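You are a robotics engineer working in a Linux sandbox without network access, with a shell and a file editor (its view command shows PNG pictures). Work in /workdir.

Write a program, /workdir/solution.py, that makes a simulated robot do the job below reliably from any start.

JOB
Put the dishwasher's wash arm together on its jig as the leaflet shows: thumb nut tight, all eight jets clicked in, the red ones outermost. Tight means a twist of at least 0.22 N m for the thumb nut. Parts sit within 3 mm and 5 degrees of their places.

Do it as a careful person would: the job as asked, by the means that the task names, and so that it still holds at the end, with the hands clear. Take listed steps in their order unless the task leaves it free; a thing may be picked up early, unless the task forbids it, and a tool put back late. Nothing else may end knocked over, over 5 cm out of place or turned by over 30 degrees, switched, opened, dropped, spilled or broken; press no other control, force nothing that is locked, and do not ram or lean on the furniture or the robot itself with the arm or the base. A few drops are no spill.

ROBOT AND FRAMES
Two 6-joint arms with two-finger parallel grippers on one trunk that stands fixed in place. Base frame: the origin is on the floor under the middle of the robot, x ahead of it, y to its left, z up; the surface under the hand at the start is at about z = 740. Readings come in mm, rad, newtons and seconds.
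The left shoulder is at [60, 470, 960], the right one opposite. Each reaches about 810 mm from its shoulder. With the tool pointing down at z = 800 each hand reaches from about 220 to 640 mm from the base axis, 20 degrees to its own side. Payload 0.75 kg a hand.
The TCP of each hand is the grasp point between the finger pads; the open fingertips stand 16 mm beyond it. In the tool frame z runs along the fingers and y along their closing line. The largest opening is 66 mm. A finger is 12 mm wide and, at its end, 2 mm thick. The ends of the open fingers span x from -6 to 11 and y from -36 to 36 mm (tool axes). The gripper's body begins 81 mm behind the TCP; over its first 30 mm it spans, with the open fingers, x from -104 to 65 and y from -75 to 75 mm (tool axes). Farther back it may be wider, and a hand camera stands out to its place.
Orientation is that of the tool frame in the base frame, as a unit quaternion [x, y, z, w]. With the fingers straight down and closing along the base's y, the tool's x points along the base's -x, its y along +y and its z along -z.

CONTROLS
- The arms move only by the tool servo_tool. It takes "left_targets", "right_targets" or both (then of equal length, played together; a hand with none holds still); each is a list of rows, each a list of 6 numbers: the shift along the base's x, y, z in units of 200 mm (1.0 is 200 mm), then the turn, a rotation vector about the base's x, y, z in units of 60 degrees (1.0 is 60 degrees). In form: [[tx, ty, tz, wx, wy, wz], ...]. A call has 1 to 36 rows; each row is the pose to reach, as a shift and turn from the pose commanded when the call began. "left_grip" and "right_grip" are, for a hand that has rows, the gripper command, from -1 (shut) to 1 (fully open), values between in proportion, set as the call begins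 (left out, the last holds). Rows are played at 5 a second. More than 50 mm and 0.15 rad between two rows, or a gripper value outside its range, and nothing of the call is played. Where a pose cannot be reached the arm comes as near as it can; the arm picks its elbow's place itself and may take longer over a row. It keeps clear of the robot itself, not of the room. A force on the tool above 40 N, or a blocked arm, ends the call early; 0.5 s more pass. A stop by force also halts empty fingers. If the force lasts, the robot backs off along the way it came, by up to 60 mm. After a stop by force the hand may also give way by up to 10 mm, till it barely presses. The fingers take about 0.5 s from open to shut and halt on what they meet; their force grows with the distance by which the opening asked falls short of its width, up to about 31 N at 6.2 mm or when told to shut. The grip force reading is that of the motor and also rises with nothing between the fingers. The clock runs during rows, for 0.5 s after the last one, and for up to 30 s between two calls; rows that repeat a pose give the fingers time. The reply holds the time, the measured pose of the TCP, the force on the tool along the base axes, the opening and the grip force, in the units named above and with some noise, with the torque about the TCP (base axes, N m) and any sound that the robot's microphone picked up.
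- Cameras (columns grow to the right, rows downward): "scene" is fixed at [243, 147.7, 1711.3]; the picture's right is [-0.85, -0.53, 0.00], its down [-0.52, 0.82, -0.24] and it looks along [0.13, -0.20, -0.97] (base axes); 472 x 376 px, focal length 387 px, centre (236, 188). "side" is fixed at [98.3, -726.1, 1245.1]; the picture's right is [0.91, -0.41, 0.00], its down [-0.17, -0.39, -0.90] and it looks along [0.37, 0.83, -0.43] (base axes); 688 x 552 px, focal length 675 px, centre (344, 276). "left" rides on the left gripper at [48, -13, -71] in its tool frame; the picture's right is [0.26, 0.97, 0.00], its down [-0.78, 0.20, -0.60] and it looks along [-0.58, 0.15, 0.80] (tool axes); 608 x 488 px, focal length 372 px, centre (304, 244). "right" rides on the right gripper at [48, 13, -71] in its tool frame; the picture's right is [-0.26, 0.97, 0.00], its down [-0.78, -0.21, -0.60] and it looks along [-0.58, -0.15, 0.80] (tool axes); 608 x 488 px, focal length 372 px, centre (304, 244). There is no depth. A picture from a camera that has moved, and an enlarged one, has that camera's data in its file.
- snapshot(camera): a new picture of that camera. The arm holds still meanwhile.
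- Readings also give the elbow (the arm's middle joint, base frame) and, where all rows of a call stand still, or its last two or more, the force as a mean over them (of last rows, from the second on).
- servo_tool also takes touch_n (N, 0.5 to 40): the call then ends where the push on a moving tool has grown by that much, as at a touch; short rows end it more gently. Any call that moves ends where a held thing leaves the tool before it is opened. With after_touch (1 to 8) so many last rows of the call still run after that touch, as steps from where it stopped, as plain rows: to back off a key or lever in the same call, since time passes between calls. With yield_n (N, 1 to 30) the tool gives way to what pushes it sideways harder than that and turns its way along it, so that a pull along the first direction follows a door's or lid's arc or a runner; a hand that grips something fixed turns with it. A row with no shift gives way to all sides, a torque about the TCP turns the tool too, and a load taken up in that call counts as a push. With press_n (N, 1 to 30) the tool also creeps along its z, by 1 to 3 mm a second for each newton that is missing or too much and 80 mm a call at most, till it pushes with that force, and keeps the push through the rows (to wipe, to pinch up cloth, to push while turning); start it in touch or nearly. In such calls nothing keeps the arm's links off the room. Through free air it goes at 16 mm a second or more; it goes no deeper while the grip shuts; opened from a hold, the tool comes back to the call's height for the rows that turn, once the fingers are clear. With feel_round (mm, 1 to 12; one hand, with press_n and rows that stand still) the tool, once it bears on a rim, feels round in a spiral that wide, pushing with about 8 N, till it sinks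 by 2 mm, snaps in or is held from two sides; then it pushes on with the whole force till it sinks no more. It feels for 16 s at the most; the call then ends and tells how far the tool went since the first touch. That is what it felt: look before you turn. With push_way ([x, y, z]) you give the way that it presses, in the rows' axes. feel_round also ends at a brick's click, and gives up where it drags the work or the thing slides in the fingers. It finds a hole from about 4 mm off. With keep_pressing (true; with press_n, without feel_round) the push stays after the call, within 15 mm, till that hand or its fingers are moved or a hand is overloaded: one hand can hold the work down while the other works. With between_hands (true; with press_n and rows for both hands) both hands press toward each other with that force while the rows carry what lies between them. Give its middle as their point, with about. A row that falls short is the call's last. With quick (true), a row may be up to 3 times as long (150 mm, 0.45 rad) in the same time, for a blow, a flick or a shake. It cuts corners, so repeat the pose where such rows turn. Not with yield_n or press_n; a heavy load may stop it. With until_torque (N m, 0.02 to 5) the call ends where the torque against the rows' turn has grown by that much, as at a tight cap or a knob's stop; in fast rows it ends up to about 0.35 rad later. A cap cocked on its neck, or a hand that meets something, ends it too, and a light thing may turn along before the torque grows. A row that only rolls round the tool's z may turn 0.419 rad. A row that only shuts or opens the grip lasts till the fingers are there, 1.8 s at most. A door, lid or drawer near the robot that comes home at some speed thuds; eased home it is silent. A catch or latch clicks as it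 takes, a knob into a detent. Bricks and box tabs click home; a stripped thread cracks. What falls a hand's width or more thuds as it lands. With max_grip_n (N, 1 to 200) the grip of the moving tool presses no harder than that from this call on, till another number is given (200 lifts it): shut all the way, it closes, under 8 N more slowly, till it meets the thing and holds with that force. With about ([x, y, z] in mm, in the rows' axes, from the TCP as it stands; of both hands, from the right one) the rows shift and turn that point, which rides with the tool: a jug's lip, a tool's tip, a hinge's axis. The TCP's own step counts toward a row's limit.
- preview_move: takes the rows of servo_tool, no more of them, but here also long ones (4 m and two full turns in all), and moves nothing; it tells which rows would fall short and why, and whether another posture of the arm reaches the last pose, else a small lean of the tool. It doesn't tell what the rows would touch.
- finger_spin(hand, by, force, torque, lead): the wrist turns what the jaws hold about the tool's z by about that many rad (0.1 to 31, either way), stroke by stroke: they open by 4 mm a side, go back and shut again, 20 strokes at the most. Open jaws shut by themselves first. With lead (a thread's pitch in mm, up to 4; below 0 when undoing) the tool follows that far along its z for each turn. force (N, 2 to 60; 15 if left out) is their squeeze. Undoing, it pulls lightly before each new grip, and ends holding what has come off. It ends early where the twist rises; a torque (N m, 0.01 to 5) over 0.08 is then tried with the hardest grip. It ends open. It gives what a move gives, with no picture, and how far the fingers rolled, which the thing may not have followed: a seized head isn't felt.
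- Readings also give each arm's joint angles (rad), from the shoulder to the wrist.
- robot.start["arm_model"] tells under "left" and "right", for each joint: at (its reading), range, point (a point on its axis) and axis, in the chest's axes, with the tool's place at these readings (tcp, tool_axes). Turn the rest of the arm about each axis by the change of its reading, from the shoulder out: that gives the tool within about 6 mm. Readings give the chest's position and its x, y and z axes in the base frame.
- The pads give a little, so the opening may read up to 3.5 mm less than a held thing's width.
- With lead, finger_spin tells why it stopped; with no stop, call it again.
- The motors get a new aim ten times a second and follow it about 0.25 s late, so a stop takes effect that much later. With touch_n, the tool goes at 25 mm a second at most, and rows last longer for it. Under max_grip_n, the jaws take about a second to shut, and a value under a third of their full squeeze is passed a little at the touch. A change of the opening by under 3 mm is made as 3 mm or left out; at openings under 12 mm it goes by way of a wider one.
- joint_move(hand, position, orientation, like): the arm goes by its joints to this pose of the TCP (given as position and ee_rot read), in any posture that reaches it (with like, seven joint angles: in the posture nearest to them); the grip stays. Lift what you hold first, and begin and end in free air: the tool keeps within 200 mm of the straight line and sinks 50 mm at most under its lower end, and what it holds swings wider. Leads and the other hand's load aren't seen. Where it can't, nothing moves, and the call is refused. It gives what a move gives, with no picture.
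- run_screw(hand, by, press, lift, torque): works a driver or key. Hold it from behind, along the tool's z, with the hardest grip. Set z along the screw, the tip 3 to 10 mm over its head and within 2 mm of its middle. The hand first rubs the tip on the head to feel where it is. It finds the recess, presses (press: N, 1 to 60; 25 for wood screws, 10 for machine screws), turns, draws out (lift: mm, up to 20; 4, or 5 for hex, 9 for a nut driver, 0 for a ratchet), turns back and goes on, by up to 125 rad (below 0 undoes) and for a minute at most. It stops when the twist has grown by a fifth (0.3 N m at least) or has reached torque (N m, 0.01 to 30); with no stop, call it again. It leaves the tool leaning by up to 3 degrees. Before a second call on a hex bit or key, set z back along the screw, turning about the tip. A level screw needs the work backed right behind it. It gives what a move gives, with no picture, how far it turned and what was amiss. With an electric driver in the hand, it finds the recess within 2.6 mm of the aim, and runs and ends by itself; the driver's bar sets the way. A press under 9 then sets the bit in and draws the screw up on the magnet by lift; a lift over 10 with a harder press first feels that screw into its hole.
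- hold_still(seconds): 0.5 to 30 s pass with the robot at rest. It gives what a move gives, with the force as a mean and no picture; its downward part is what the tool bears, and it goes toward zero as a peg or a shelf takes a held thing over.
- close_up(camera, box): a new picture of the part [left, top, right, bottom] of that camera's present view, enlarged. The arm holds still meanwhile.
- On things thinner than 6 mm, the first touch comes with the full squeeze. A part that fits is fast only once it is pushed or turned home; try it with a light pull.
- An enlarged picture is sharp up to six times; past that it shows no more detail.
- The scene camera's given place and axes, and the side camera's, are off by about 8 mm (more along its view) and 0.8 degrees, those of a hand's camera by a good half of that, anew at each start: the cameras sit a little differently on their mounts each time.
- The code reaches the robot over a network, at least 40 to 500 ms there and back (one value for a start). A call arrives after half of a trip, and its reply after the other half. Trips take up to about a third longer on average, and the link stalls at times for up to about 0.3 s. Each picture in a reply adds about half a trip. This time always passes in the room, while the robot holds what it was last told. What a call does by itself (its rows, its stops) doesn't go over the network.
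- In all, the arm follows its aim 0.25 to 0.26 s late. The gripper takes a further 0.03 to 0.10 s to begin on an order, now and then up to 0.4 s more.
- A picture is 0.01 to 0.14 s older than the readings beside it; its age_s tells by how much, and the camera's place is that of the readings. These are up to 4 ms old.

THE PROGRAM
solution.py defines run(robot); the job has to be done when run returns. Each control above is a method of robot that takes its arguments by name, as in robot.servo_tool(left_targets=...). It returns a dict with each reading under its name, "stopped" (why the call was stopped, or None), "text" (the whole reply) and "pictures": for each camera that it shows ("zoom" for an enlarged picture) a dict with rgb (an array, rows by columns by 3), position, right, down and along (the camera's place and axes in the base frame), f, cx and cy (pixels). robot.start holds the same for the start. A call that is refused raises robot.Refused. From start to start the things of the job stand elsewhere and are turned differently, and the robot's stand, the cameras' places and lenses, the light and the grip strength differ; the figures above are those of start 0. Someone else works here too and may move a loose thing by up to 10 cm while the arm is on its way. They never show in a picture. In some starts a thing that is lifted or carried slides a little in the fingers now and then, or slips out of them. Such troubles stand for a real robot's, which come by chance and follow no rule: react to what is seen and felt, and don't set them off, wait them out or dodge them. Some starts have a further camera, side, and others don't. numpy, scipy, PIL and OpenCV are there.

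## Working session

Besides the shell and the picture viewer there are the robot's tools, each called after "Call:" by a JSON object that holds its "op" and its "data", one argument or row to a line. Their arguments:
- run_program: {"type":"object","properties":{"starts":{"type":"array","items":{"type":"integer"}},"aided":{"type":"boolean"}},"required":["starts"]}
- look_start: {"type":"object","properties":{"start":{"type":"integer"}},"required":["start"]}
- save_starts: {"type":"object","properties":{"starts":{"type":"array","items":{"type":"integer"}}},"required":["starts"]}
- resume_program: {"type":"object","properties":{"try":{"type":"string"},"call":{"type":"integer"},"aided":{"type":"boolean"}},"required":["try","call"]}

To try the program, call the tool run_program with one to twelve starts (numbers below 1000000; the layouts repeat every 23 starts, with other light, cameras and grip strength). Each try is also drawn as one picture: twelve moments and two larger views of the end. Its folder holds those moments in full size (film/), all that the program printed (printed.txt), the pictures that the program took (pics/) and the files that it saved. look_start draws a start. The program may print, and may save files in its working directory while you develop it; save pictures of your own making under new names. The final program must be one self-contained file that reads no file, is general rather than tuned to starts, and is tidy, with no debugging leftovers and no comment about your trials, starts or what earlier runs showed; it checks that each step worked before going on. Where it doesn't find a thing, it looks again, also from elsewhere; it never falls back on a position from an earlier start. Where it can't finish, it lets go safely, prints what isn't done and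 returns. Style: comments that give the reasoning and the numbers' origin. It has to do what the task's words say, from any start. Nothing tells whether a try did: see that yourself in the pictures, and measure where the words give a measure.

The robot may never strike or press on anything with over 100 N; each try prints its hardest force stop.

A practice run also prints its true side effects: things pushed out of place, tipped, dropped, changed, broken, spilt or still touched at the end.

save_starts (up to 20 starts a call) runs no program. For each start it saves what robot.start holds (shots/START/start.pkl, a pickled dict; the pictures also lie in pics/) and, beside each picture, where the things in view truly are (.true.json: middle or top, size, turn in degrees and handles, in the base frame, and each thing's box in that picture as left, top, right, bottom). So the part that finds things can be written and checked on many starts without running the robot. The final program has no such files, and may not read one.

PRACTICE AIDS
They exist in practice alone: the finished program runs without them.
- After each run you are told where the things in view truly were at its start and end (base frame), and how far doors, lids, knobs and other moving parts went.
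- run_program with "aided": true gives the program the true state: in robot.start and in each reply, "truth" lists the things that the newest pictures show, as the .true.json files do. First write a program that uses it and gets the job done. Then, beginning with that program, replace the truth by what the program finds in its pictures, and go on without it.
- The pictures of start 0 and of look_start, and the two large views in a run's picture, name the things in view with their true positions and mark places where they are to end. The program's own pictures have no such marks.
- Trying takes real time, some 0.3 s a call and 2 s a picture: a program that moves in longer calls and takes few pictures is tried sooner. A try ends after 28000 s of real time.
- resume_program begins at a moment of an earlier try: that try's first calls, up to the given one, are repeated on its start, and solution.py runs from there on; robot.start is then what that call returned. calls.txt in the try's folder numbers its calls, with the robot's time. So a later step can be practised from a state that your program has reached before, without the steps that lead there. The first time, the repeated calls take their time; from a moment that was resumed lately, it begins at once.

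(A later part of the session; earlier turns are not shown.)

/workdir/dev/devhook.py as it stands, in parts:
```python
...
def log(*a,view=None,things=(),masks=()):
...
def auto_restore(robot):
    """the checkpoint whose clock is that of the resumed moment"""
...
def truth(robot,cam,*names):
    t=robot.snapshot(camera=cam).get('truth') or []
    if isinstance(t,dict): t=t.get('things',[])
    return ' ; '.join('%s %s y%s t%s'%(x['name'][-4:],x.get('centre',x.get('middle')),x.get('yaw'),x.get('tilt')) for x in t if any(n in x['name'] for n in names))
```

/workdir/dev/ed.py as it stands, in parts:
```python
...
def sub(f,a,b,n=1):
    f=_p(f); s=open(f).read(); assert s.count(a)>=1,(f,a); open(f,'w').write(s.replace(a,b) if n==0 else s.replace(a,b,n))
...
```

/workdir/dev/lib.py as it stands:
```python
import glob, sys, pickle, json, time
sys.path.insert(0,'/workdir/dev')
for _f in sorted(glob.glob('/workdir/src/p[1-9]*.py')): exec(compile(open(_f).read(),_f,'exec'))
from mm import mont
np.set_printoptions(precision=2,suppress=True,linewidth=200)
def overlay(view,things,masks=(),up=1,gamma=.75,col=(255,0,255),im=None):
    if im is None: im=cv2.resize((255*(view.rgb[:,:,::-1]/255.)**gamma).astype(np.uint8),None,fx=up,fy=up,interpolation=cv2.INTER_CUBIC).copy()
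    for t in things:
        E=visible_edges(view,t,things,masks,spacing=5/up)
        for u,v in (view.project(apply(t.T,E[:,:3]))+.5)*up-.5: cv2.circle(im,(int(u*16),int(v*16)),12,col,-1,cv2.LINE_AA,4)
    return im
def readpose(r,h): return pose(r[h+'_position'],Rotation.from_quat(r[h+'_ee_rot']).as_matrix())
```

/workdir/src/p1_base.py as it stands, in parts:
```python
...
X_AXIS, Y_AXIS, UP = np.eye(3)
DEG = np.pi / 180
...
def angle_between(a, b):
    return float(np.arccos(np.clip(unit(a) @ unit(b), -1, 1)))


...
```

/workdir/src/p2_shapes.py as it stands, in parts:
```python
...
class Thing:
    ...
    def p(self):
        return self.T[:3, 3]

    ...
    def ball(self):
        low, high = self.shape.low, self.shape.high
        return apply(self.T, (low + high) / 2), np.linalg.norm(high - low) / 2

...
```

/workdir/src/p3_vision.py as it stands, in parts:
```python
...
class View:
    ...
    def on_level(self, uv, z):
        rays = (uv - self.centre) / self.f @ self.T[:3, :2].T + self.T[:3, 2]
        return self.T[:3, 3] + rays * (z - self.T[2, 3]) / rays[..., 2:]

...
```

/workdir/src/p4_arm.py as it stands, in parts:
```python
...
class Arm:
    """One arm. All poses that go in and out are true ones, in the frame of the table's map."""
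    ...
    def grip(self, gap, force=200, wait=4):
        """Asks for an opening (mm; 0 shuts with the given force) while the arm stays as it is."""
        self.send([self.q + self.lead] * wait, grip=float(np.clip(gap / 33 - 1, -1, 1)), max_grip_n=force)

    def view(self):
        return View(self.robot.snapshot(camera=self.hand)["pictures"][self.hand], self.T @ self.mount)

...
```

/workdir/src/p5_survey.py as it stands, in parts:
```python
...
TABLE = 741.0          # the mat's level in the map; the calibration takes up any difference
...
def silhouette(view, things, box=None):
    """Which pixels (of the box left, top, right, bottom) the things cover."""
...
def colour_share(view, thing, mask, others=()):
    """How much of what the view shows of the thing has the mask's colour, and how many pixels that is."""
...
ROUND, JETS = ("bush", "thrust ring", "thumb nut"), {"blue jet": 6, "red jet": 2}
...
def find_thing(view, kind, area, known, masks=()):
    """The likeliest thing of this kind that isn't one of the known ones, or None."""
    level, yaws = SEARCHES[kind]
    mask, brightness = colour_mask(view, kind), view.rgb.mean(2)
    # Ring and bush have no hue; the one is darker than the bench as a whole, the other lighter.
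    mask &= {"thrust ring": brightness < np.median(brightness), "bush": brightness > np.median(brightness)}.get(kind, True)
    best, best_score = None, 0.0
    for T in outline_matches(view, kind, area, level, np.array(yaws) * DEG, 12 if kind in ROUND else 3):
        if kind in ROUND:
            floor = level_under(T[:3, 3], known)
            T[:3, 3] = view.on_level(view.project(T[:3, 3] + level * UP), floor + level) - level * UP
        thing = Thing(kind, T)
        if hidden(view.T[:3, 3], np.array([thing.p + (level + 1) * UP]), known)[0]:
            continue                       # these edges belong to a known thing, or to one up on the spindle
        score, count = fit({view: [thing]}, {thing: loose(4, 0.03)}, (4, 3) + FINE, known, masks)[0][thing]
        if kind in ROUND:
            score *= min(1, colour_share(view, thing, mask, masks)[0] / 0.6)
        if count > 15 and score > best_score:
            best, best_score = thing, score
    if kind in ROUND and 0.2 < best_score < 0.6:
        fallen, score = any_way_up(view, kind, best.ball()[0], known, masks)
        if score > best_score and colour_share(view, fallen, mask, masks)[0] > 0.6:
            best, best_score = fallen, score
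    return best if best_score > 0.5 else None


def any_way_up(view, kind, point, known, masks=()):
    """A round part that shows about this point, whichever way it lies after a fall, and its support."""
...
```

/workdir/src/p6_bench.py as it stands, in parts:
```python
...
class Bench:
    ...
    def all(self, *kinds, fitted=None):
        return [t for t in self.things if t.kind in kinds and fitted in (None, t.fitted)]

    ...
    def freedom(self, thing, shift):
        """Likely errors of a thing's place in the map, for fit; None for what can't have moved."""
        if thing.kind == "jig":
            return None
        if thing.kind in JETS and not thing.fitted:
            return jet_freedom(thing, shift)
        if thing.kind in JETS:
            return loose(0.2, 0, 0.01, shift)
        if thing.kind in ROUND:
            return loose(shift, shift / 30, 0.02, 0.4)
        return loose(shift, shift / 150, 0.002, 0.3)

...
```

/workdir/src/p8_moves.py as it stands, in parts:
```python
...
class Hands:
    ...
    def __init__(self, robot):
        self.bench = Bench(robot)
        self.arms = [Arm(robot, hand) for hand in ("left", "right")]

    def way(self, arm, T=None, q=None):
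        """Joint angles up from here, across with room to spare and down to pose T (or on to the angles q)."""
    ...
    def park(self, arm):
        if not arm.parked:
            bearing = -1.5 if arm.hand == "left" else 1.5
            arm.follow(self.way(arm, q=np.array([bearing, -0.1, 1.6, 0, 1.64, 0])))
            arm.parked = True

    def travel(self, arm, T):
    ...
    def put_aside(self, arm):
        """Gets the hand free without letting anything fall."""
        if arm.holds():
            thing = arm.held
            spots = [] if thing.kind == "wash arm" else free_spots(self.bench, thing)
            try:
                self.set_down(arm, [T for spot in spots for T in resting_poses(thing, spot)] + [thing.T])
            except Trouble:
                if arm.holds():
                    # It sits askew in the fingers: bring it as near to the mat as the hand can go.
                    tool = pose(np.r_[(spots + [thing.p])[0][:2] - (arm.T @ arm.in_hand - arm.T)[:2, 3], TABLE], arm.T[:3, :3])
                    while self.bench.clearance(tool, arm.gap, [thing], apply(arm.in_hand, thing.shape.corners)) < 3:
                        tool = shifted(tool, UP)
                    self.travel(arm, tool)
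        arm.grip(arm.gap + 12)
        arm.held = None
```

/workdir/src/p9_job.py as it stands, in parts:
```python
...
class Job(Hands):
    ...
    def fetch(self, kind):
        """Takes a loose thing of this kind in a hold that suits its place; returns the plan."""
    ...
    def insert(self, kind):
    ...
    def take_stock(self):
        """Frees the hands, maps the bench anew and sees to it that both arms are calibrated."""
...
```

```bash
cd /workdir && cat src/p9_job.py
```

```text
# ---------------------------------------------------------------- the assembly

# For each part on the spindle: its height on the jig, and the height at which it first meets a close fit
# (the spindle's top; for the wash arm, the top of the bush).
STACK = {"bush": (HUB_TOP, SPINDLE_TOP), "wash arm": (HUB_TOP + FLANGE, HUB_TOP + 34),
         "thrust ring": (HUB_TOP + FLANGE + ARM_HEIGHT, SPINDLE_TOP),
         "thumb nut": (HUB_TOP + FLANGE + ARM_HEIGHT + RING_HEIGHT, SPINDLE_TOP)}
HOLES = {"blue jet": BLUE_HOLES, "red jet": RED_HOLES}
TOPS = {"bush": FLANGE, "wash arm": ARM_HEIGHT, "thrust ring": RING_HEIGHT, "thumb nut": 18.0,
        "blue jet": JET_TIP, "red jet": JET_TIP}       # the heights of the faces to press on
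PRONGS = 13.4                          # so far the forks' prongs reach over the seated wash arm's underside
PITCH, THREAD = 1.5, 9.3               # the nut sinks 1.5 mm a turn, 9.3 mm from where it first rests
TWIST = 0.35                           # N m as read: the 0.22 asked for, 0.05 of joint friction, and a margin


class Job(Hands):
    def __init__(self, robot):
        super().__init__(robot)
        self.tight = False
        # Room is made before these two parts: at first, and once the wash arm no longer lies in the way.
        self.clearings = {"bush": 0, "thrust ring": 0}

    def goals(self, kind):
        """The places that are still to be filled with this kind."""
        if kind in STACK:
            return [self.bench.one("jig").T @ pose(STACK[kind][0] * UP)]
        bar = self.bench.one("wash arm")
        level = bar.T if bar.fitted else self.goals("wash arm")[0]
        places = [level @ pose([x, 0, BAR - JET_SHOULDER]) for x in HOLES[kind]]
        return [T for T in places if all(np.linalg.norm(t.p - T[:3, 3]) > 15 for t in self.bench.all(*JETS, fitted=True))]

    def rises(self, kind):
        """Heights over its goal at which a thing may have come to rest, the right one first."""
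        if kind in JETS:
            return [0, 3.5, 7]
        return np.r_[THREAD * (kind == "thumb nut"), np.arange(3, SPINDLE_TOP - STACK[kind][0], 3)]

    def loose_things(self, kind):
        if not self.bench.all(kind, fitted=False):
            raise Trouble(f"no loose {kind} is in sight")
        return self.bench.all(kind, fitted=False)

    def relay(self, plan):
        log('detour', desc(plan))
        self.pick(plan)
        self.set_down(plan.arm, [plan.place.T], plan.place.tool)

    def shove(self, plan):
        """Pushes a thing along the mat with the shut fingers."""
        arm, first = plan.arm, plan.pick.tool
        log('detour shove', plan.thing.p, first[:3, 3], plan.place.tool[:3, 3])
        arm.grip(40, wait=1)
        self.travel(arm, lookout(arm, first, first[:3, 3]))
        self.bench.look(arm)
        arm.grip(0, wait=1)
        arm.move(shifted(first, 25 * UP))
        arm.reach(first, 1.5)
        arm.move(plan.place.tool, 5)
        arm.move(shifted(arm.T, 30 * UP), 8)
        self.survey()

    def fetch(self, kind):
        """Takes a loose thing of this kind in a hold that suits its place; returns the plan."""
        bench, goals = self.bench, self.goals(kind)
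        for detours_left in (2, 1, 0):
            things = self.loose_things(kind)
            plan = fitting_plan(bench, self.arms, things, goals, BEARABLE)
            if not detours_left or plan and plan.cost < (2 if kind == "wash arm" else 1) * GOOD:
                break
            detours = (pushing_plan(bench, self.arms, t, goals) if kind == "wash arm"
                       else restaging_plan(bench, self.arms, t, goals, bench)
                       for t in sorted(things, key=lambda t: effort(bench, self.arms, t)))
            detour = next(filter(None, detours), None)
            if not detour or plan and plan.cost < detour.cost:
                break
            (self.shove if kind == "wash arm" else self.relay)(detour)
        if not plan:
            raise Trouble(f"no {kind} can be taken as it lies")
        log('plan', desc(plan))
        self.pick(plan)
        return plan

    def make_room(self, before):
        """Lays aside the parts that would be hard to take once the assembly has grown, the easiest first.

        The job can go on without it, so after five attempts it counts as done."""
        self.clearings[before] += 1
        bench, finished, next_up = self.bench, copy.copy(self.bench), copy.copy(self.bench)
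        finished.things = ([t for t in bench.things if t.fitted or t.kind not in HOLDS]
                           + [Thing(kind, goal) for kind in HOLDS for goal in self.goals(kind)])
        next_up.things = [t for t in bench.things if t.kind != "wash arm"] + [Thing("wash arm", self.goals("wash arm")[0])]
        efforts = {t: effort(bench, self.arms, t) for t in bench.all(*JETS, "thrust ring", "thumb nut", fitted=False)}
        due = [t for t in efforts if effort(finished, self.arms, t) > np.clip(efforts[t] + 1, 2.8, GOOD)]
        for thing in sorted(due, key=efforts.get):
            detour = restaging_plan(bench, self.arms, thing, self.goals(thing.kind), next_up)
            if detour:
                self.relay(detour)
        self.clearings[before] = 5

    # --- putting a thing into its fit

    def tool_for(self, arm, goal):
        """The tool pose that puts the held thing at goal; a round thing keeps its present turn."""
        now = arm.T @ arm.in_hand
        if arm.held.kind != "wash arm":
            goal = pose(goal[:3, 3], axes_along(goal[:3, 2], now[:3, 1]))
        return goal @ inverse(arm.in_hand)

    def line_up(self, arm, stand, height):
        """Looks at the held thing and its goal in one picture, and brings it over the goal, never upward.

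        Returns the stand, which is chosen anew if the thing has swung in the fingers."""
        for _ in range(4):
            self.see_held(arm, self.bench.look(arm)[0])
            miss = step_between(arm.T, shifted(self.tool_for(arm, stand.T), height * UP))
            log('line up', miss * [1, 1, 1, 57, 57, 57])
            if np.hypot(*miss[:2]) < 4 and np.linalg.norm(miss[3:]) < 0.04:
                return stand
            if angle_between(self.tool_for(arm, stand.T)[:3, 2], stand.tool[:3, 2]) > 4 * DEG:
                stand = self.stand_for_held(arm, [stand.T], stand.tool)
                self.travel(arm, shifted(stand.tool, max(height + 10, height - miss[2]) * UP))
            else:
                arm.move(shifted(self.tool_for(arm, stand.T), max(height, height - miss[2] - 6) * UP), 6)
        raise Trouble(f"the {arm.held.kind} doesn't line up with its place")

    def lower(self, arm, goal, entry, *push):
        """Lowers the held thing into its fit, which begins entry mm over the goal, and pushes it on (see press)."""
        tool, on_rim = self.tool_for(arm, goal), 0
        for _ in range(60):
            height, felt = arm.T[2, 3] - tool[2, 3], arm.reading("wrist_force")[2]
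            aside = np.linalg.norm((arm.T - tool)[:2, 3])
            if height < entry - 2.2:
                return arm.press(tool, arm.in_hand[:3, 3], *push)
            if felt > TOUCH and height < entry + 3:
                # It stands on the rim: slide to the middle, and then round it in growing circles.
                on_rim += 1
                if on_rim > 20:
                    break
                arm.steer(shifted(tool, 0.15 * max(on_rim - 3, 0) * heading(on_rim) + (height + (felt - 6) / 2) * UP), 1)
            else:
                careful = 0.7 if aside > 0.8 + max(height - entry, 0) / 3 else 2 if height < entry + 7 else 4
                arm.steer(shifted(tool, -10 * UP), careful)
            log('lower', on_rim, state(arm, goal))
        raise Trouble(f"the {arm.held.kind} doesn't find its way in")

    def confirm(self, arm, thing, goal, rises):
        """Looks for a thing in its place, close under the hand, and corrects the map."""
        self.bench.things.remove(thing)
        seen = self.bench.find_in_place(arm.view(), thing.kind, [goal], rises, arm.masks())
        if not seen:
            raise Trouble(f"the {thing.kind} isn't in its place")
        thing.T = seen.T
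        self.bench.things.append(thing)

    def press_home(self, thing, goal):
        """Presses on a thing that has stopped short of goal in its fit, with the ends of the fingers: shut
        on a jet's tip, else to both sides of the spindle. A jet clicks; a stacked part's height is felt."""
        bench, jet = self.bench, thing.kind in JETS
        thing.T = shifted(goal, (thing.p[2] - goal[2, 3]) * UP)
        plan = (fitting_plan(bench, [arm for arm in self.arms if not arm.parked], [thing], [], GOOD)
                or fitting_plan(bench, self.arms, [thing], [], BEARABLE))
        if not plan:
            raise Trouble(f"the {thing.kind} is out of reach for pressing")
        arm, tool = plan.arm, plan.pick.tool
        arm.grip(40, wait=1)
        self.travel(arm, shifted(tool, 32 * UP))
        bench.look(arm)
        if jet:
            self.confirm(arm, thing, goal, self.rises(thing.kind))
        arm.grip(0 if jet else 23.5, wait=2)
        # The hand leans, so the lower edge of the fingers' ends is what touches.
        edge = np.array([FINGER_X - 5 * np.clip(10 * tool[2, 0], -1, 1), 0, 16])
        tool = shifted(tool, apply(thing.T, TOPS[thing.kind] * UP) - apply(tool, edge))
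        home, arm.snapped = shifted(tool, min(goal[2, 3] - thing.p[2], 0) * UP), False
        # Seen from afar, a stacked part's height may be 8 mm off.
        arm.reach(shifted(tool, (1.5 if jet else 9) * UP), early=5)
        # Such fits take 25 N at most; the robot stops by itself at 40.
        borne, short = arm.press(home, edge, 34, -np.inf if jet else 1), arm.T[2, 3] - home[2, 3]
        log('pressed', borne, short)
        arm.move(shifted(arm.T, 25 * UP), 8)
        if jet and not arm.snapped:            # it may have clicked before, unheard
            arm.grip(40)
            self.confirm(arm, thing, goal, self.rises(thing.kind))
            done = borne > 32 and thing.p[2] < goal[2, 3] + 0.5
        elif not jet and (borne < TOUCH or short < -4):
            raise Trouble(f"the {thing.kind} isn't felt in its place")
        else:
            thing.T, done = shifted(goal, max(short, 0) * UP), jet or short < 2.5
        if not done:
            bench.failures.append(plan.pick.tool)
            raise Rethink(f"the {thing.kind} doesn't go home")

    def thread_on(self, kind):
        """Brings a part down the spindle, as far as it goes under the push that the fingers' friction allows."""
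        level, rim = STACK[kind]
        plan = self.fetch(kind)
        arm, stand = plan.arm, self.stand_for_held(plan.arm, [plan.place.T], plan.place.tool)
        self.travel(arm, shifted(stand.tool, (SPINDLE_TOP - level + 20) * UP))
        checkpoint(kind + ' over', self, plan)
        stand = self.line_up(arm, stand, SPINDLE_TOP - level + 8)
        if rim < SPINDLE_TOP:
            arm.move(shifted(self.tool_for(arm, stand.T), (rim - level + 14) * UP), 6)
            stand = self.line_up(arm, stand, rim - level + 8)
        arm.snapped = False
        self.lower(arm, stand.T, rim - level, 16, self.rises(kind)[0] + 2)
        self.let_go(arm, stand.gap)
        self.confirm(arm, plan.thing, stand.T, self.rises(kind))

    def swing_back(self, bar, goal):
        """Where the wash arm has swung round the spindle, turns it by its boss till it is over the forks."""
        axis = goal[:3, 3]
        while True:
            along = goal[:3, :3].T @ bar.T[:3, 0]
            swing = np.arctan(along[1] / along[0])
            if abs(swing) < 1.5 * DEG:         # the prongs' slopes catch 2.6 degrees
                return
            # The boss is about as wide as the nut, which is held 11.5 mm lower over its underside.
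            arm, first, angle = self.nut_stroke(Thing("thumb nut", pose(np.r_[axis[:2], bar.p[2] + 11.5])))
            swing, lift = np.clip(swing, -angle, angle), max(axis[2] + PRONGS + 3 - bar.p[2], 1) * UP
            first = turned_about(first, axis, (swing - angle) / 2 * UP)
            log('swing back', arm.hand, swing / DEG, angle / DEG, lift)
            arm.grip(48, wait=1)
            self.travel(arm, shifted(first, 25 * UP))
            self.bench.look(arm)
            arm.reach(first, 1.5, early=6)
            arm.grip(0)
            first = shifted(arm.T, lift)
            arm.move(first, 3)
            arm.follow([arm.nearest_joints(turned_about(first, axis, -a * UP)) for a in np.linspace(0, swing, 16)])
            for _ in range(3):
                arm.steer(turned_about(first, axis, -swing * UP), 1)
            arm.grip(48)
            arm.move(shifted(arm.T, 25 * UP), 8)
            bar.T = shifted(turned_about(bar.T, axis, -swing * UP), lift)

    def stack(self, kind):
        thing, goal = self.loose_things(kind)[0], shifted(self.goals(kind)[0], self.rises(kind)[0] * UP)
        if np.linalg.norm((thing.T - goal)[:2, 3]) > 3 or thing.p[2] > TABLE + STACK[kind][1] - 1:
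            self.thread_on(kind)
        if kind == "wash arm":
            self.swing_back(thing, goal)
        if thing.p[2] > goal[2, 3] + 2.5:
            checkpoint('stuck', self)
            self.press_home(thing, goal)
        thing.T, thing.fitted = goal, True

    # --- the thumb nut

    def nut_stroke(self, nut):
        """The arm, its first tool pose and the angle of the best stroke about the spindle.

        A hand that has to lean to reach the nut swings round it, and can do so only on the near side."""
        best, angles = (0, None, None, 0), np.arange(0, 720, 10) * DEG
        for hold in (h for h in HOLDS[nut.kind] if h.final):
            tools = np.array([pose(nut.p, turn(-a * UP)) for a in angles]) @ inverse(hold.in_hand)
            for arm in self.arms:
                q = arm.kinematics.joints(tools)
                offset = pose(arm.calibration.error(q[arm.kinematics.slack(q).argmax()])[:3])
                if arm.kinematics.slack(arm.kinematics.joints(inverse(offset) @ tools)).max() < 0.03:
                    continue
                q, run = np.tile([arm.joints_for(T) for T in tools[:36]], (2, 1)), 0
                for i, free in enumerate(arm.kinematics.slack(q) > 0.14):
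                    run = (run + 1 if run and np.abs(q[i] - q[i - 1]).max() < 0.45 else 1) * free
                    run = min(run, 30)
                    if run - 6 * hold.cost > best[0]:
                        best = (run - 6 * hold.cost, arm, tools[i - run + 1], (run - 1.5) * 10 * DEG)
        if best[3] < 0.5:
            raise Trouble("the thumb nut is out of reach for turning")
        return best[1:]

    def twist_home(self, arm, axis):
        """Twists the gripped nut on in small steps; tells whether it bore TWIST, or what the fingers can give."""
        arm.grip(0, wait=2)
        rate = np.linalg.solve(arm.kinematics.jacobian(arm.q), np.r_[np.cross(-UP, arm.T[:3, 3] - axis), -UP])
        twists = []
        for _ in range(16):
            # The wrist gives about 12 N m for each rad, so a step adds 0.18 N m at most.
            arm.send([arm.q + arm.lead + 0.015 * rate] * 3)
            twists.append(-np.dot(arm.reading("moment"), arm.T[:3, 2]) / -arm.T[2, 2])
            log('ramp', twists[-1], state(arm))
            if twists[-1] > TWIST or len(twists) > 5 and min(twists[-4:]) > TWIST - 0.06:
                return True
        return False

    def tighten(self, kind):
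        nut = self.bench.one(kind)
        seat = self.goals(nut.kind)[0][:3, 3]
        arm, first, angle = self.nut_stroke(nut)
        log('stroke', arm.hand, angle, angle_between(first[:3, 2], -UP) / DEG)
        arm.grip(48, wait=1)
        self.travel(arm, shifted(first, 16 * UP))
        self.bench.look(arm)
        for _ in range(int(16 * np.pi / angle) + 8):
            arm.reach(first, 1.8)
            # 24 N slip at about 0.35 N m, which spares the thread when the nut lands at speed.
            arm.grip(0, 24, wait=2)
            log('gripped', arm.gap, arm.reading('grasp_force'), state(arm))
            path = [arm.nearest_joints(turned_about(first, seat, -a * UP)) for a in np.arange(0, angle, 0.13)]
            stop = arm.play([q - path[0] + arm.q for q in path[1:]], 0, 0.5,
                            press_n=2.5, push_way=[0, 0, -1], until_torque=0.15)
            turned = (0.3 - turn_of(arm.T[:3, :3] @ first[:3, :3].T)[2]) % (2 * np.pi) - 0.3
            sunk = min(PITCH * turned / (2 * np.pi), nut.p[2] - seat[2]) * UP
            nut.T, first = shifted(nut.T, -sunk), shifted(first, -sunk)
            log('turned', turned, nut.p - seat, step_between(turned_about(first, seat, -turned * UP), arm.T)[:3], state(arm))
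            # Late in a stroke the arm has no room left for the last twist; the next stroke will stop at once.
            tight = stop and "torque" in stop and turned < max(angle - 0.4, angle / 2) and self.twist_home(arm, seat)
            arm.grip(48, wait=2)
            if tight:
                arm.move(shifted(arm.T, 25 * UP), 8)
                self.confirm(arm, nut, pose(seat), np.arange(0, 12, 3))
                if nut.p[2] > seat[2] + 2.5:
                    raise Trouble("the thumb nut binds before it is down")
                nut.T, self.tight = pose(seat), True
                return
            back = np.linspace(turned, 0, int(turned / 0.13) + 2)[1:]
            arm.follow([arm.nearest_joints(shifted(turned_about(first, seat, -a * UP), 4 * UP)) for a in back])
        raise Trouble("the thumb nut doesn't get tight")

    # --- the jets

    def plug(self, kind):
        """Brings a jet into a hole and pushes it as hard as the fingers' friction allows; returns the jet."""
        plan = self.fetch(kind)
        arm, jet = plan.arm, plan.thing
        stand = self.stand_for_held(arm, self.goals(kind), plan.place.tool)
        self.travel(arm, shifted(stand.tool, 28 * UP))
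        checkpoint(kind + ' over', self, plan)
        stand, arm.snapped = self.line_up(arm, stand, JET_SHOULDER - JET_END + 8), False
        self.lower(arm, stand.T, JET_SHOULDER - JET_END, 23)
        jet.fitted = arm.snapped
        self.let_go(arm, stand.gap)
        if jet.fitted:
            jet.T = stand.T
        else:
            self.confirm(arm, jet, stand.T, self.rises(kind))
        return jet

    def insert(self, kind):
        def hole_of(jet):
            return next((T for T in self.goals(kind) if np.linalg.norm((jet.p - T[:3, 3]) * [1, 1, 0.3]) < 4), None)

        jet = next((t for t in self.loose_things(kind) if hole_of(t) is not None), None) or self.plug(kind)
        if not jet.fitted:
            hole = hole_of(jet)
            self.press_home(jet, hole)
            jet.T, jet.fitted = hole, True

    # --- the whole job

    def open_steps(self):
        """What is still to do, in the leaflet's order."""
        steps = []
        for kind in STACK:
            steps += [("make room", self.make_room, kind)] * (self.clearings.get(kind, 5) < 5)
            steps += [(f"put the {kind} on", self.stack, kind)] * (not self.bench.all(kind, fitted=True))
        steps += [] if self.tight else [("tighten the thumb nut", self.tighten, "thumb nut")]
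        return steps + [(f"click in a {kind}", self.insert, kind) for kind, count in JETS.items()
                        for _ in range(count - len(self.bench.all(kind, fitted=True)))]

    def due(self, kinds):
        """For those of the kinds that the assembly is ready for, where a thing may have slid into it."""
        ready = [kind for kind in STACK if not self.bench.all(kind, fitted=True)][:1] or JETS
        return [(kind, self.goals(kind), self.rises(kind)) for kind in ready if kind in kinds]

    def search(self):
        """Looks with the hands' cameras for what the map lacks: first at the jig, then all round it."""
        bench, middle = self.bench, self.bench.one("jig").p
        for shift in np.array([[x, y, 0] for x in (-30, -190) for y in (0, 170, -170)] + [[-90, 320, 0]]):
            arm = min(self.arms, key=lambda a: np.linalg.norm(middle + shift - a.kinematics.shoulder))
            for T in self.outlooks(arm, middle + shift):
                if not bench.missing():
                    return
                arm.grip(60, wait=1)
                self.travel(arm, T)
                view = bench.look(arm)[0]
                for kind, goals, rises in self.due(bench.missing()):
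                    bench.things += filter(None, [bench.find_in_place(view, kind, goals, rises, arm.masks())])
                bench.search(view, masks=arm.masks())
                log('searched', bench.missing())

    def take_stock(self):
        """Frees the hands, maps the bench anew and sees to it that both arms are calibrated."""
        for arm in self.arms:
            if not arm.parked:
                self.bench.failures.append(arm.T)
                self.put_aside(arm)
        # From above, a round part on the spindle looks too much like the one under it.
        self.survey(self.due(["wash arm", *JETS]))
        for arm in self.arms:
            if not arm.calibrated:
                self.calibrate(arm)
        self.search()

    def work(self, astray=True, most=99):
        """Goes through the steps. After a mishap it takes stock and tries again, till that keeps failing."""
        failures = rethinks = 0
        while self.open_steps() and failures < 8 and most:
            name, step, kind = self.open_steps()[0]
            try:
                if astray:
                    self.take_stock()
                    checkpoint('stock', self)
                step(kind)
                failures, rethinks, astray = 0, 0, False
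                most -= 1
                checkpoint('DONE ' + name, self)
            except Exception as trouble:       # a refused call or a fit gone astray is one more mishap
                log('TROUBLE', name, trouble, '' if isinstance(trouble, Trouble) else 'CRASH ' + traceback.format_exc())
                rethinks += isinstance(trouble, Rethink)
                astray = not isinstance(trouble, Rethink) or rethinks % 3 == 0
                failures += astray
        for arm in self.arms:
            self.put_aside(arm)
            self.park(arm)
```

```bash
cd /workdir && cat dev/devhook.py dev/e35.py dev/full.py dev/e33.py dev/build.py; ls runs | tail -20; cat dev/d7.py
```

```text
import pickle, time, os, traceback
np.set_printoptions(precision=2,suppress=True,linewidth=200)
def dump(name,obj): pickle.dump(obj,open(name+'.pkl','wb'))
def vdict(v): return dict(rgb=v.rgb,f=v.f,cx=v.centre[0]+.5,cy=v.centre[1]+.5,position=v.given[:3,3],right=v.given[:3,0],down=v.given[:3,1],along=v.given[:3,2],T=v.T)
_n=[0]; _t0=time.time()
def log(*a,view=None,things=(),masks=()):
    tag=''
    if view is not None:
        _n[0]+=1; tag='#%03d'%_n[0]; os.makedirs('o',exist_ok=True)
        im=(255*(view.rgb[:,:,::-1]/255.)**.7).astype(np.uint8).copy()
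        for ts,ms,col in((things,masks,(255,0,255)),(masks[:1],(),(0,255,255))):
            for t in ts:
                E=visible_edges(view,t,things,ms,spacing=6)
                for u,v in view.project(apply(t.T,E[:,:3])): cv2.circle(im,(int(u*16),int(v*16)),10,col,-1,cv2.LINE_AA,4)
        cv2.putText(im,tag+' '+str(a[0]),(4,16),0,.6,(0,255,0),1); cv2.imwrite('o/%03d.jpg'%_n[0],im,[1,92])
    with open('log.txt','a') as f: print('%4.0f'%(time.time()-_t0),tag,*[('%.2f'%x if isinstance(x,float) else [round(float(y),2) for y in x] if isinstance(x,list) and x and isinstance(x[0],float) else x) for x in a],file=f)
def desc(p):
    if not p: return 'NONE'
    f=lambda s:'%.1f l%d g%d'%(s.cost,angle_between(s.tool[:3,2],-UP)/DEG,s.gap-p.hold.width)
    return '%s %s %s[%.1f: %s > %s]'%(p.thing.kind,p.thing.p.round(),p.arm.hand[0],p.cost,f(p.pick),f(p.place))
class Proxy:
    """counts calls, records them for analysis"""
    def __init__(s,r,start=None,n=0): s.r=r; s.start=start or r.start; s.Refused=r.Refused; s.n=n; s.clock=0
    def __getattr__(s,k):
        if k.startswith('__') or k=='r': raise AttributeError(k)
        f=getattr(s.r,k)
        def g(**kw):
            s.n+=1; _P[0]=s; rep=f(**kw); s.clock=rep.get('clock',s.clock)
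            t=[l for l in rep['text'].splitlines() if not l.startswith(('clock','left_','right_','chest')) and 'joints allow' not in l and 'stops so far' not in l]
            if t and k not in('snapshot','close_up'): log('   TEXT',k,' | '.join(t)[:300])
            return rep
        return g
    def __getstate__(s): return dict(start={k:v for k,v in s.start.items()},n=s.n,clock=s.clock)
    def __setstate__(s,d): s.__dict__.update(d)
_P=[None]
def _plain(o,memo):
    if id(o) in memo: return memo[id(o)]
    if isinstance(o,Shape): return ('@shape',[k for k,v in SHAPES.items() if v is o][0])
    if type(o).__name__ in('Proxy','Thing','Bench','Arm','Hands','Job','Kinematics','Calibration','Plan','Hold','Stand'):
        d={}; memo[id(o)]=r=['@obj',type(o).__name__,d]
        d.update({k:_plain(v,memo) for k,v in o.__dict__.items() if k not in('r','Refused')}); return r
    if isinstance(o,list): return [_plain(v,memo) for v in o]
    if isinstance(o,dict): return {k:_plain(v,memo) for k,v in o.items() if k!='pictures' or 'arm_model' in o}
    return o
def _back(o,memo,robot):
    if isinstance(o,tuple) and o and isinstance(o[0],str) and o[0]=='@shape': return SHAPES[o[1]]
    if isinstance(o,list) and o and isinstance(o[0],str) and o[0]=='@obj':
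        if id(o) not in memo:
            x=memo[id(o)]=object.__new__(globals()[o[1]]); x.__dict__.update({k:_back(v,memo,robot) for k,v in o[2].items()})
            if o[1]=='Proxy': x.r=robot; x.Refused=robot.Refused; _P[0]=x
        return memo[id(o)]
    if isinstance(o,list): return [_back(v,memo,robot) for v in o]
    if isinstance(o,dict): return {k:_back(v,memo,robot) for k,v in o.items()}
    return o
def checkpoint(name,*objs):
    n=_P[0].n; dump('cp%d'%n,_plain(list(objs),{})); log('CHECKPOINT',name,'call',n,'clock',_P[0].clock)
def restore(robot,path):
    o=_back(pickle.load(open(path,'rb')),{},robot); H=o[0]
    for k in('failures','doubted'): H.bench.__dict__.setdefault(k,[])
    for a in H.arms:
        for k,v in dict(calibrated=True,snapped=False,hold=None).items(): a.__dict__.setdefault(k,v)
    return o
def state(arm,goal=None,tool=False):
    T=arm.T@arm.in_hand if arm.held and not tool else arm.T
    with open('forces.txt','a') as f: print(arm.hand[0],*np.r_[arm.q,arm.lead,arm.reading('wrist_force'),arm.reading('moment')].round(5),file=f)
    s='' if goal is None else 'off %s tilt %.1f'%(T[:3,3]-goal[:3,3],angle_between(T[:3,2],goal[:3,2])/DEG)
    return '%s F %s M %s lead %s'%(s,np.array(arm.reading('wrist_force')),np.array(arm.reading('moment')),(arm.lead*1000).round())
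def auto_restore(robot):
    """the checkpoint whose clock is that of the resumed moment"""
    import glob,re
    c=robot.start['clock']
    for f in sorted(glob.glob('/workdir/runs/0[3-9]*/log.txt'),reverse=True):
        for m in re.finditer(r'CHECKPOINT .* call (\d+) clock (\S+)',open(f).read()):
            if abs(float(m[2])-c)<0.35:
                o=restore(robot,f[:-7]+'cp%s.pkl'%m[1])
                if all(np.abs(np.array(a.reading('position'))-robot.start[a.hand+'_position']).max()<3 for a in o[0].arms if not a.parked):
                    for t in o[0].bench.things:
                        if t.kind in SHAPES: t.shape=SHAPES[t.kind]
                    log('restored',f,m[1]); return o
    raise RuntimeError('no checkpoint at %s'%c)
def truth(robot,cam,*names):
    t=robot.snapshot(camera=cam).get('truth') or []
    if isinstance(t,dict): t=t.get('things',[])
    return ' ; '.join('%s %s y%s t%s'%(x['name'][-4:],x.get('centre',x.get('middle')),x.get('yaw'),x.get('tilt')) for x in t if any(n in x['name'] for n in names))
def run(robot):
    H=Job(Proxy(robot)); H.take_stock(); b=H.bench; g=np.random.default_rng(int(b.one('jig').p[1]*100)%1000)
    names={'thumb nut':'thumb nut','thrust ring':'ring','bush':'bush'}; live=list(names)
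    for rnd in range(3):
      for kind in list(live):
        try:
            if not b.all(kind): live.remove(kind); continue
            plan=fitting_plan(b,H.arms,b.all(kind),H.goals(kind),BEARABLE)
            if not plan: live.remove(kind); continue
            H.pick(plan); arm=plan.arm
            path=H.way(arm,shifted(plan.place.tool,(SPINDLE_TOP-STACK[kind][0]+20)*UP))
            k=int(len(path)*g.uniform(.25,.7))
            arm.follow(path[:k],wait=0); at=(arm.T@arm.in_hand)[:3,3]; arm.held=None
            arm.play(path[k:k+8],grip=1.0); 
            for a in H.arms: H.park(a)
            t=truth(robot,'scene',names[kind]); print('D',kind,(at-TABLE*UP).round(),t)
            v=mosaic(b.robot,'scene',b.area); b.survey(view=v); checkpoint('dropped',H)
            dump('drop_%d_%s'%(rnd,kind[-4:].strip()),dict(v=vdict(v),t=robot.snapshot(camera='scene').get('truth'),kind=kind,things=[(x.kind,x.T) for x in b.things],area=b.area))
            if not t.endswith(' t0'): live.remove(kind)
        except Exception as e:
            log('TROUBLE',traceback.format_exc()); 
            for a in H.arms: a.held=None
            H.survey()
def run(robot):
    H=Job(Proxy(robot))
    try: H.work()
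    except Exception: log('CRASH',traceback.format_exc()); print(traceback.format_exc())
    print('open',[s[0] for s in H.open_steps()],'clock',H.bench.robot.clock)
def run(robot):
    H=auto_restore(robot)[0]
    H.work(True,1)
    print('open',[s[0] for s in H.open_steps()][:2])
import glob,sys
s=''.join(open(f).read() for f in sorted(glob.glob('/workdir/src/p[0-9]*.py')))
if len(sys.argv)>1: s+='\n\n'+open('/workdir/dev/devhook.py').read()+'\n\n'+open(sys.argv[1]).read()
open('/workdir/solution.py','w').write(s.rstrip()+'\n'); compile(s,'s','exec'); print(len(s.splitlines()),'lines')
041_start72
042_start72
042_start74
042_start75
042_start76
042_start77
042_start78
042_start79
042_start80
042_start92
042_start93
042_start94
042_start95
043_start76
044_start76
045_start78
046_start115
046_start117
046_start120
046_start122
exec(open('/workdir/dev/rp.py').read())
for f in sorted(glob.glob('/workdir/runs/046*/drop_*.pkl')):
    if not any(k in f for k in('120/drop_0_bush','120/drop_1_nut','120/drop_2_ring','115/drop_0_ring')): continue
    d=pickle.load(open(f,'rb')); v=View(d['v'],d['v']['T']); kind='bush' if '120' in f else d['kind']
    known=[Thing(k,T) for k,T in d['things'] if k!=kind]
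    th=find_thing(v,kind,d['area'],known); print(f[14:],th and (th.p.round(),round(angle_between(th.axis,UP)/DEG)))
```

```bash
cd /workdir && for r in runs/046_*; do echo $r; grep -E "drop|DROP|CHECKPOINT" $r/printed.txt | cut -c1-200; done
```

```text
runs/046_start115
runs/046_start117
runs/046_start120
runs/046_start122
```

```bash
cd /workdir && for r in runs/046_*; do echo $r; cat $r/printed.txt | cut -c1-200; grep -E "CHECKPOINT" $r/log.txt | cut -c1-200; done
```

```text
runs/046_start115
D thumb nut [ 425. -137.  102.] 
D thrust ring [ 367. -154.   90.] bush [457.0, -252.0, 758.0] y-45.0 t0 ; ring [382.0, -153.0, 754.0] y-121.0 t152
D bush [ 468. -157.   92.] bush [404.0, -91.0, 758.0] y-96.0 t0
D bush [392. -95.  91.] bush [405.0, -89.0, 758.0] y-97.0 t0
D bush [395. -89.  97.] bush [406.0, -87.0, 758.0] y-97.0 t0
 128  CHECKPOINT dropped call 96 clock 138.70
 174  CHECKPOINT dropped call 127 clock 177.90
 222  CHECKPOINT dropped call 159 clock 218.50
 262  CHECKPOINT dropped call 189 clock 250.60
 306  CHECKPOINT dropped call 220 clock 290.70
runs/046_start117
D thumb nut [423. -18. 110.]  nut [422.0, 54.0, 750.0] y-126.0 t0
D thrust ring [431. -71.  96.] bush [292.0, 270.0, 758.0] y41.0 t4 ; ring [424.0, -145.0, 747.0] y91.0 t0
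D bush [371. 173.  84.] bush [378.0, 164.0, 774.0] y-30.0 t0
D thumb nut [414.  49.  59.]  nut [401.0, 54.0, 750.0] y-123.0 t0
D thrust ring [450. -79.  97.] 
D bush [445.  37.  97.] 
D thumb nut [392.  51.  83.] 
 139  CHECKPOINT dropped call 91 clock 144.50
 188  CHECKPOINT dropped call 120 clock 186.50
 233  CHECKPOINT dropped call 146 clock 220.90
 275  CHECKPOINT dropped call 179 clock 259.50
 324  CHECKPOINT dropped call 208 clock 304.10
 374  CHECKPOINT dropped call 237 clock 347.90
 416  CHECKPOINT dropped call 265 clock 380.80
runs/046_start120
D thumb nut [449.  43.  68.]  nut [461.0, 33.0, 750.0] y-123.0 t0
D thrust ring [392.  25.  78.] bush [534.0, -47.0, 758.0] y52.0 t0 ; ring [416.0, 8.0, 747.0] y-154.0 t0
D bush [521. -19.  92.] bush [391.0, 3.0, 754.0] y154.0 t108
D thumb nut [451.  43.  65.]  nut [364.0, 38.0, 750.0] y41.0 t0
D thumb nut [394.  71.  97.]  nut [409.0, 58.0, 750.0] y-28.0 t0
D thrust ring [395.  12.  49.] bush [431.0, -20.0, 754.0] y-180.0 t108 ; ring [401.0, 6.0, 747.0] y-147.0 t0
 120  CHECKPOINT dropped call 88 clock 133.10
 165  CHECKPOINT dropped call 118 clock 172.60
 210  CHECKPOINT dropped call 149 clock 213.60
 246  CHECKPOINT dropped call 177 clock 242.40
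 327  CHECKPOINT dropped call 235 clock 317.90
 359  CHECKPOINT dropped call 263 clock 347.00
runs/046_start122
D thumb nut [442.  58. 109.]  nut [448.0, 44.0, 750.0] y-105.0 t0
D thrust ring [450.  85. 104.] bush [410.0, 51.0, 758.0] y-32.0 t0 ; ring [476.0, 26.0, 752.0] y-76.0 t164
D bush [405.  66.  80.] bush [409.0, 53.0, 758.0] y-32.0 t0
D thumb nut [443.  58.  50.]  nut [446.0, 45.0, 750.0] y-105.0 t0
D bush [405.  68.  53.] bush [407.0, 57.0, 758.0] y-32.0 t0
D thumb nut [443.  59.  81.]  nut [445.0, 46.0, 750.0] y-109.0 t0
D bush [403.  70.  73.] bush [407.0, 56.0, 758.0] y-31.0 t0
 156  CHECKPOINT dropped call 97 clock 153.10
 216  CHECKPOINT dropped call 130 clock 203.50
 261  CHECKPOINT dropped call 160 clock 238.20
 304  CHECKPOINT dropped call 190 clock 274.90
 344  CHECKPOINT dropped call 220 clock 309.40
 382  CHECKPOINT dropped call 251 clock 345.40
 417  CHECKPOINT dropped call 281 clock 379.70
```

```bash
cd /workdir && cat dev/ed.py dev/rp.py dev/d5.py dev/d6.py && cp -r src src_bak12
```

```text
def _p(f): return f if f.startswith('/') else '/workdir/src/'+f+('' if f.endswith('.py') else '.py')
def sub(f,a,b,n=1):
    f=_p(f); s=open(f).read(); assert s.count(a)>=1,(f,a); open(f,'w').write(s.replace(a,b) if n==0 else s.replace(a,b,n))
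def between(f,a,b,new):
    f=_p(f); s=open(f).read(); i=s.index(a); j=len(s) if b is None else s.index(b,i); open(f,'w').write(s[:i]+new+s[j:])
"""replays the saved scene enlargements of a run: view_of(run, first_call) -> mosaic View"""
exec(open('/workdir/dev/lib.py').read())
exec(open('/workdir/dev/devhook.py').read().replace("def log(","def log_("))
import os
class R:
    class Refused(Exception): pass
def pic(path):
    d=json.load(open(path[:-4]+'.json')); d=d.get('camera',d) if isinstance(d.get('camera'),dict) else d
    d=dict(d); d['rgb']=cv2.imread(path)[:,:,::-1].copy(); return d
class Replay:
    def __init__(s,run,start,after=0):
        s.start=start; s.files=[f for f in sorted(glob.glob(f'/workdir/runs/{run}/pics/*_zoom.png'),key=lambda f:int(os.path.basename(f).split('_')[0])) if int(os.path.basename(f).split('_')[0])>after]
    def close_up(s,**k): return {'pictures':{'zoom':pic(s.files.pop(0))}}
def load(run,cp=None):
    cps=sorted(glob.glob(f'/workdir/runs/{run}/cp*.pkl'),key=lambda f:int(f.split('cp')[-1][:-4]))
    return restore(R(),f'/workdir/runs/{run}/cp{cp}.pkl' if cp else cps[0])[0]
def first_view(run):
    H=load(run); return H,mosaic(Replay(run,H.bench.robot.start),'scene',AREA)
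exec(open('/workdir/dev/rp.py').read())
sys.path.insert(0,'/workdir/dev'); from mm import mont
ims=[]; rows=[]
def log(*a,**k): rows.append(a[2:])
for f in sorted(glob.glob('/workdir/runs/046*/drop_*.pkl')):
    d=pickle.load(open(f,'rb')); v=View(d['v'],d['v']['T']); kind=d['kind']
    known=[Thing(k,T) for k,T in d['things'] if k!=kind]; got=[Thing(k,T) for k,T in d['things'] if k==kind]
    p=got[0].ball()[0] if got else np.array([380,15,754.]); rows.clear(); t0=time.process_time()
    th=any_way_up(v,kind,p,known); tilt=th and angle_between(th.axis,UP)/DEG
    print(f[14:-4].replace('start','').replace('drop_',''),'->',th and round(tilt),'%.1fs'%(time.process_time()-t0),' '.join('%d:%.2f/%d=%.0f'%r[:4] for r in rows[:2]+sorted(rows[2:],key=lambda r:-r[3])[:2]))
    if not th or tilt>3:
        im=cv2.resize(v.rgb[:,:,::-1],None,fx=2,fy=2)
        if th:
            for a,b in v.project(apply(th.T,visible_edges(v,th,known,spacing=3)[:,:3])): cv2.circle(im,(int(2*a+1),int(2*b+1)),1,(255,0,255),-1)
        u,w=2*v.project(p).astype(int); ims.append(im[w-100:w+100,u-100:u+100])
mont(ims,'/workdir/dev/m.png',6)
exec(open('/workdir/dev/rp.py').read())
from multiprocessing import Pool
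rows=[]
def log(*a,**k): rows.append(a[2:])
def one(run):
    try: H,v=first_view(run)
    except Exception as e: return run,[]
    v.T=H.bench.scene_camera; out=[]
    for t in H.bench.all(*ROUND):
        rows.clear(); any_way_up(v,t.kind,t.ball()[0],[x for x in H.bench.things if x is not t])
        g=lambda b:max([r[1] for r in rows if r[3]==b] or [0])
        out.append((t.kind,g(0),g(-.2)-g(0),g(.1)-g(0)))
    return run,out
if __name__=='__main__':
    runs=[os.path.basename(d) for r in('031','034','035','042') for d in sorted(glob.glob(f'/workdir/runs/{r}*'))]
    res=Pool(2).map(one,runs)
    for k in ROUND:
        A=np.array([o[1:] for _,out in res for o in out if o[0]==k])
        print(k,len(A),'upright',np.sort(A[:,0])[:5],'tilt gain',np.sort(A[:,1])[-5:],'flip gain',np.sort(A[:,2])[-5:])
```

```bash
cd /workdir && cat > /tmp/e.py <<'EOF'
import sys; sys.path.insert(0,'/workdir/dev')
from ed import *
sub('p5_survey','''    if kind in ROUND and 0.2 < best_score < 0.6:
        fallen, score = any_way_up(view, kind, best.ball()[0], known, masks)
        if score > best_score and colour_share(view, fallen, mask, masks)[0] > 0.6:
            best, best_score = fallen, score
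''','''    if kind in ROUND and best_score < 0.6:
        # It may have fallen over: try that at the best match, and at the thickest stray patch of its colour on the mat.
        stray = (mask & silhouette(view, [t for t in known if t.kind == "mat"])
                 & ~silhouette(view, [t for t in [*known, *masks] if t.kind != "mat"]))
        _, radius, _, peak = cv2.minMaxLoc(cv2.distanceTransform(stray.astype(np.uint8), cv2.DIST_L2, 5))
        for point in ([best.ball()[0]] if best else []) + [view.on_level(peak, TABLE + 12)] * (radius > 5):
            fallen, score = any_way_up(view, kind, point, known, masks)
            if score > best_score and colour_share(view, fallen, mask, masks)[0] > 0.6:
                best, best_score = fallen, score
''')
sub('p8_moves','''        self.arms = [Arm(robot, hand) for hand in ("left", "right")]
''','''        self.arms = [Arm(robot, hand) for hand in ("left", "right")]
        self.fallen = set()                # the kinds of which one has slipped out of the fingers
''')
sub('p8_moves','''        if thing.kind in ROUND:
            # From afar''','''        if thing.kind in ROUND and (thing.kind in self.fallen or share < 0.55):
            # From afar''')
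sub('p8_moves','''                    self.travel(arm, tool)
        arm.grip(arm.gap + 12)
''','''                    self.travel(arm, tool)
        if arm.held:
            self.fallen.add(arm.held.kind)
        arm.grip(arm.gap + 12)
''')
sub('/workdir/dev/devhook.py','''    for a in H.arms:
        for k,v''','''    H.__dict__.setdefault('fallen',set(ROUND))
    for a in H.arms:
        for k,v''')
EOF
python /tmp/e.py && time python dev/d7.py
```

```text
046_start115/drop_0_ring.pkl (array([ 370., -154.,  741.]), 0)
046_start120/drop_0_bush.pkl (array([372.,  28., 760.]), 107)
046_start120/drop_1_nut.pkl (array([431.,   3., 760.]), 107)
046_start120/drop_2_ring.pkl (array([431.,   0., 760.]), 107)
real	0m4.372s
user	0m4.127s
sys	0m0.247s
```

```bash
cd /workdir && cat > dev/e36.py <<'EOF'
def run(robot):
    c=robot.start['clock']; H=auto_restore(robot)[0]
    kind={138:'thumb nut',177:'thrust ring',213:'bush',203:'thrust ring',380:'thumb nut',347:'bush'}[int(c)]
    for a in H.arms: a.held=None
    for k in range(4):
        try:
            H.take_stock(); log('have',[(t.p.round(),round(angle_between(t.axis,UP)/DEG)) for t in H.bench.all(kind)])
            plan=H.fetch(kind); log('FETCHED',truth(robot,plan.arm.hand,kind[-4:]))
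            H.put_aside(plan.arm); break
        except Exception as e: log('TROUBLE',e,'' if isinstance(e,Trouble) else traceback.format_exc())
    for a in H.arms: H.put_aside(a); H.park(a)
    print(kind,truth(robot,'scene',kind[-4:]))
EOF
python dev/build.py dev/e36.py
```

```text
2357 lines
```

Call:
{"op": "resume_program", "data": {
  "try": "046_start120",
  "call": 149,
  "aided": true
}}

```text
start 120: the program crashed; ended at 214 s after 0 calls; force stops 0; side effects: none; picture: runs/047_start120/film.png
truly, at the start (base frame, mm): bearing bush middle [534.0, -47.0, 758.0], turned 52.0 degrees; wash arm middle [595.0, 244.0, 755.0], turned -91.0 degrees; thrust ring middle [406.0, 10.0, 747.0], turned -154.0 degrees; thumb nut middle [375.0, -59.0, 750.0], turned -131.0 degrees; blue jet middle [402.0, 130.0, 750.0], turned 96.0 degrees; blue jet middle [467.0, 240.0, 750.0], turned -105.0 degrees; blue jet middle [332.0, 72.0, 750.0], turned 169.0 degrees; red jet middle [698.0, 128.0, 750.0], turned 52.0 degrees; blue jet middle [643.0, 330.0, 750.0], turned -68.0 degrees; blue jet middle [500.0, 306.0, 750.0], turned 76.0 degrees; blue jet middle [356.0, 141.0, 750.0], turned -178.0 degrees; red jet middle [513.0, 62.0, 756.0], turned -64.0 degrees; jet drainer middle [395.0, 260.0, 749.0], turned -90.0 degrees
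truly, at the end (base frame, mm): bearing bush middle [391.0, 3.0, 754.0], turned 154.0 degrees; wash arm middle [595.0, 244.0, 755.0], turned -91.0 degrees; thrust ring middle [417.0, 8.0, 747.0], turned -155.0 degrees; thumb nut middle [461.0, 33.0, 750.0], turned -123.0 degrees; blue jet middle [402.0, 130.0, 750.0], turned 96.0 degrees; blue jet middle [467.0, 240.0, 750.0], turned -105.0 degrees; blue jet middle [332.0, 72.0, 750.0], turned 169.0 degrees; red jet middle [698.0, 128.0, 750.0], turned 52.0 degrees; blue jet middle [643.0, 330.0, 750.0], turned -68.0 degrees; blue jet middle [500.0, 306.0, 750.0], turned 76.0 degrees; blue jet middle [356.0, 141.0, 750.0], turned -178.0 degrees; red jet middle [513.0, 62.0, 756.0], turned -64.0 degrees
Traceback (most recent call last):
  File "solution.py", line 2347, in run
    c=robot.start['clock']; H=auto_restore(robot)[0]
                              ~~~~~~~~~~~~^^^^^^^
  File "solution.py", line 2339, in auto_restore
    raise RuntimeError('no checkpoint at %s'%c)
RuntimeError: no checkpoint at 214.1
```

Call:
{"op": "resume_program", "data": {
  "try": "046_start115",
  "call": 96,
  "aided": true
}}

```text
start 115: the program crashed; ended at 142 s after 0 calls; force stops 0; side effects: none; picture: runs/048_start115/film.png
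truly, at the start (base frame, mm): bearing bush middle [457.0, -252.0, 758.0], turned -45.0 degrees; wash arm middle [554.0, -67.0, 755.0], turned -92.0 degrees; thrust ring middle [356.0, -177.0, 747.0], turned 94.0 degrees; thumb nut middle [362.0, -240.0, 750.0], turned -140.0 degrees; blue jet middle [426.0, 111.0, 750.0], turned 167.0 degrees; blue jet middle [387.0, -91.0, 750.0], turned 94.0 degrees; blue jet middle [460.0, -135.0, 756.0], turned -19.0 degrees; red jet middle [467.0, 152.0, 750.0], turned 12.0 degrees; blue jet middle [251.0, 144.0, 748.0], turned -174.0 degrees; blue jet middle [360.0, 181.0, 750.0], turned 163.0 degrees; blue jet middle [328.0, -112.0, 750.0], turned -147.0 degrees; red jet middle [335.0, -64.0, 750.0], turned 75.0 degrees; jet drainer middle [345.0, 60.0, 749.0], turned -90.0 degrees; scrap tray middle [385.0, 300.0, 756.0], turned -90.0 degrees
truly, at the end (base frame, mm): 
Traceback (most recent call last):
  File "solution.py", line 2347, in run
    c=robot.start['clock']; H=auto_restore(robot)[0]
                              ~~~~~~~~~~~~^^^^^^^
  File "solution.py", line 2339, in auto_restore
    raise RuntimeError('no checkpoint at %s'%c)
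RuntimeError: no checkpoint at 141.4
```

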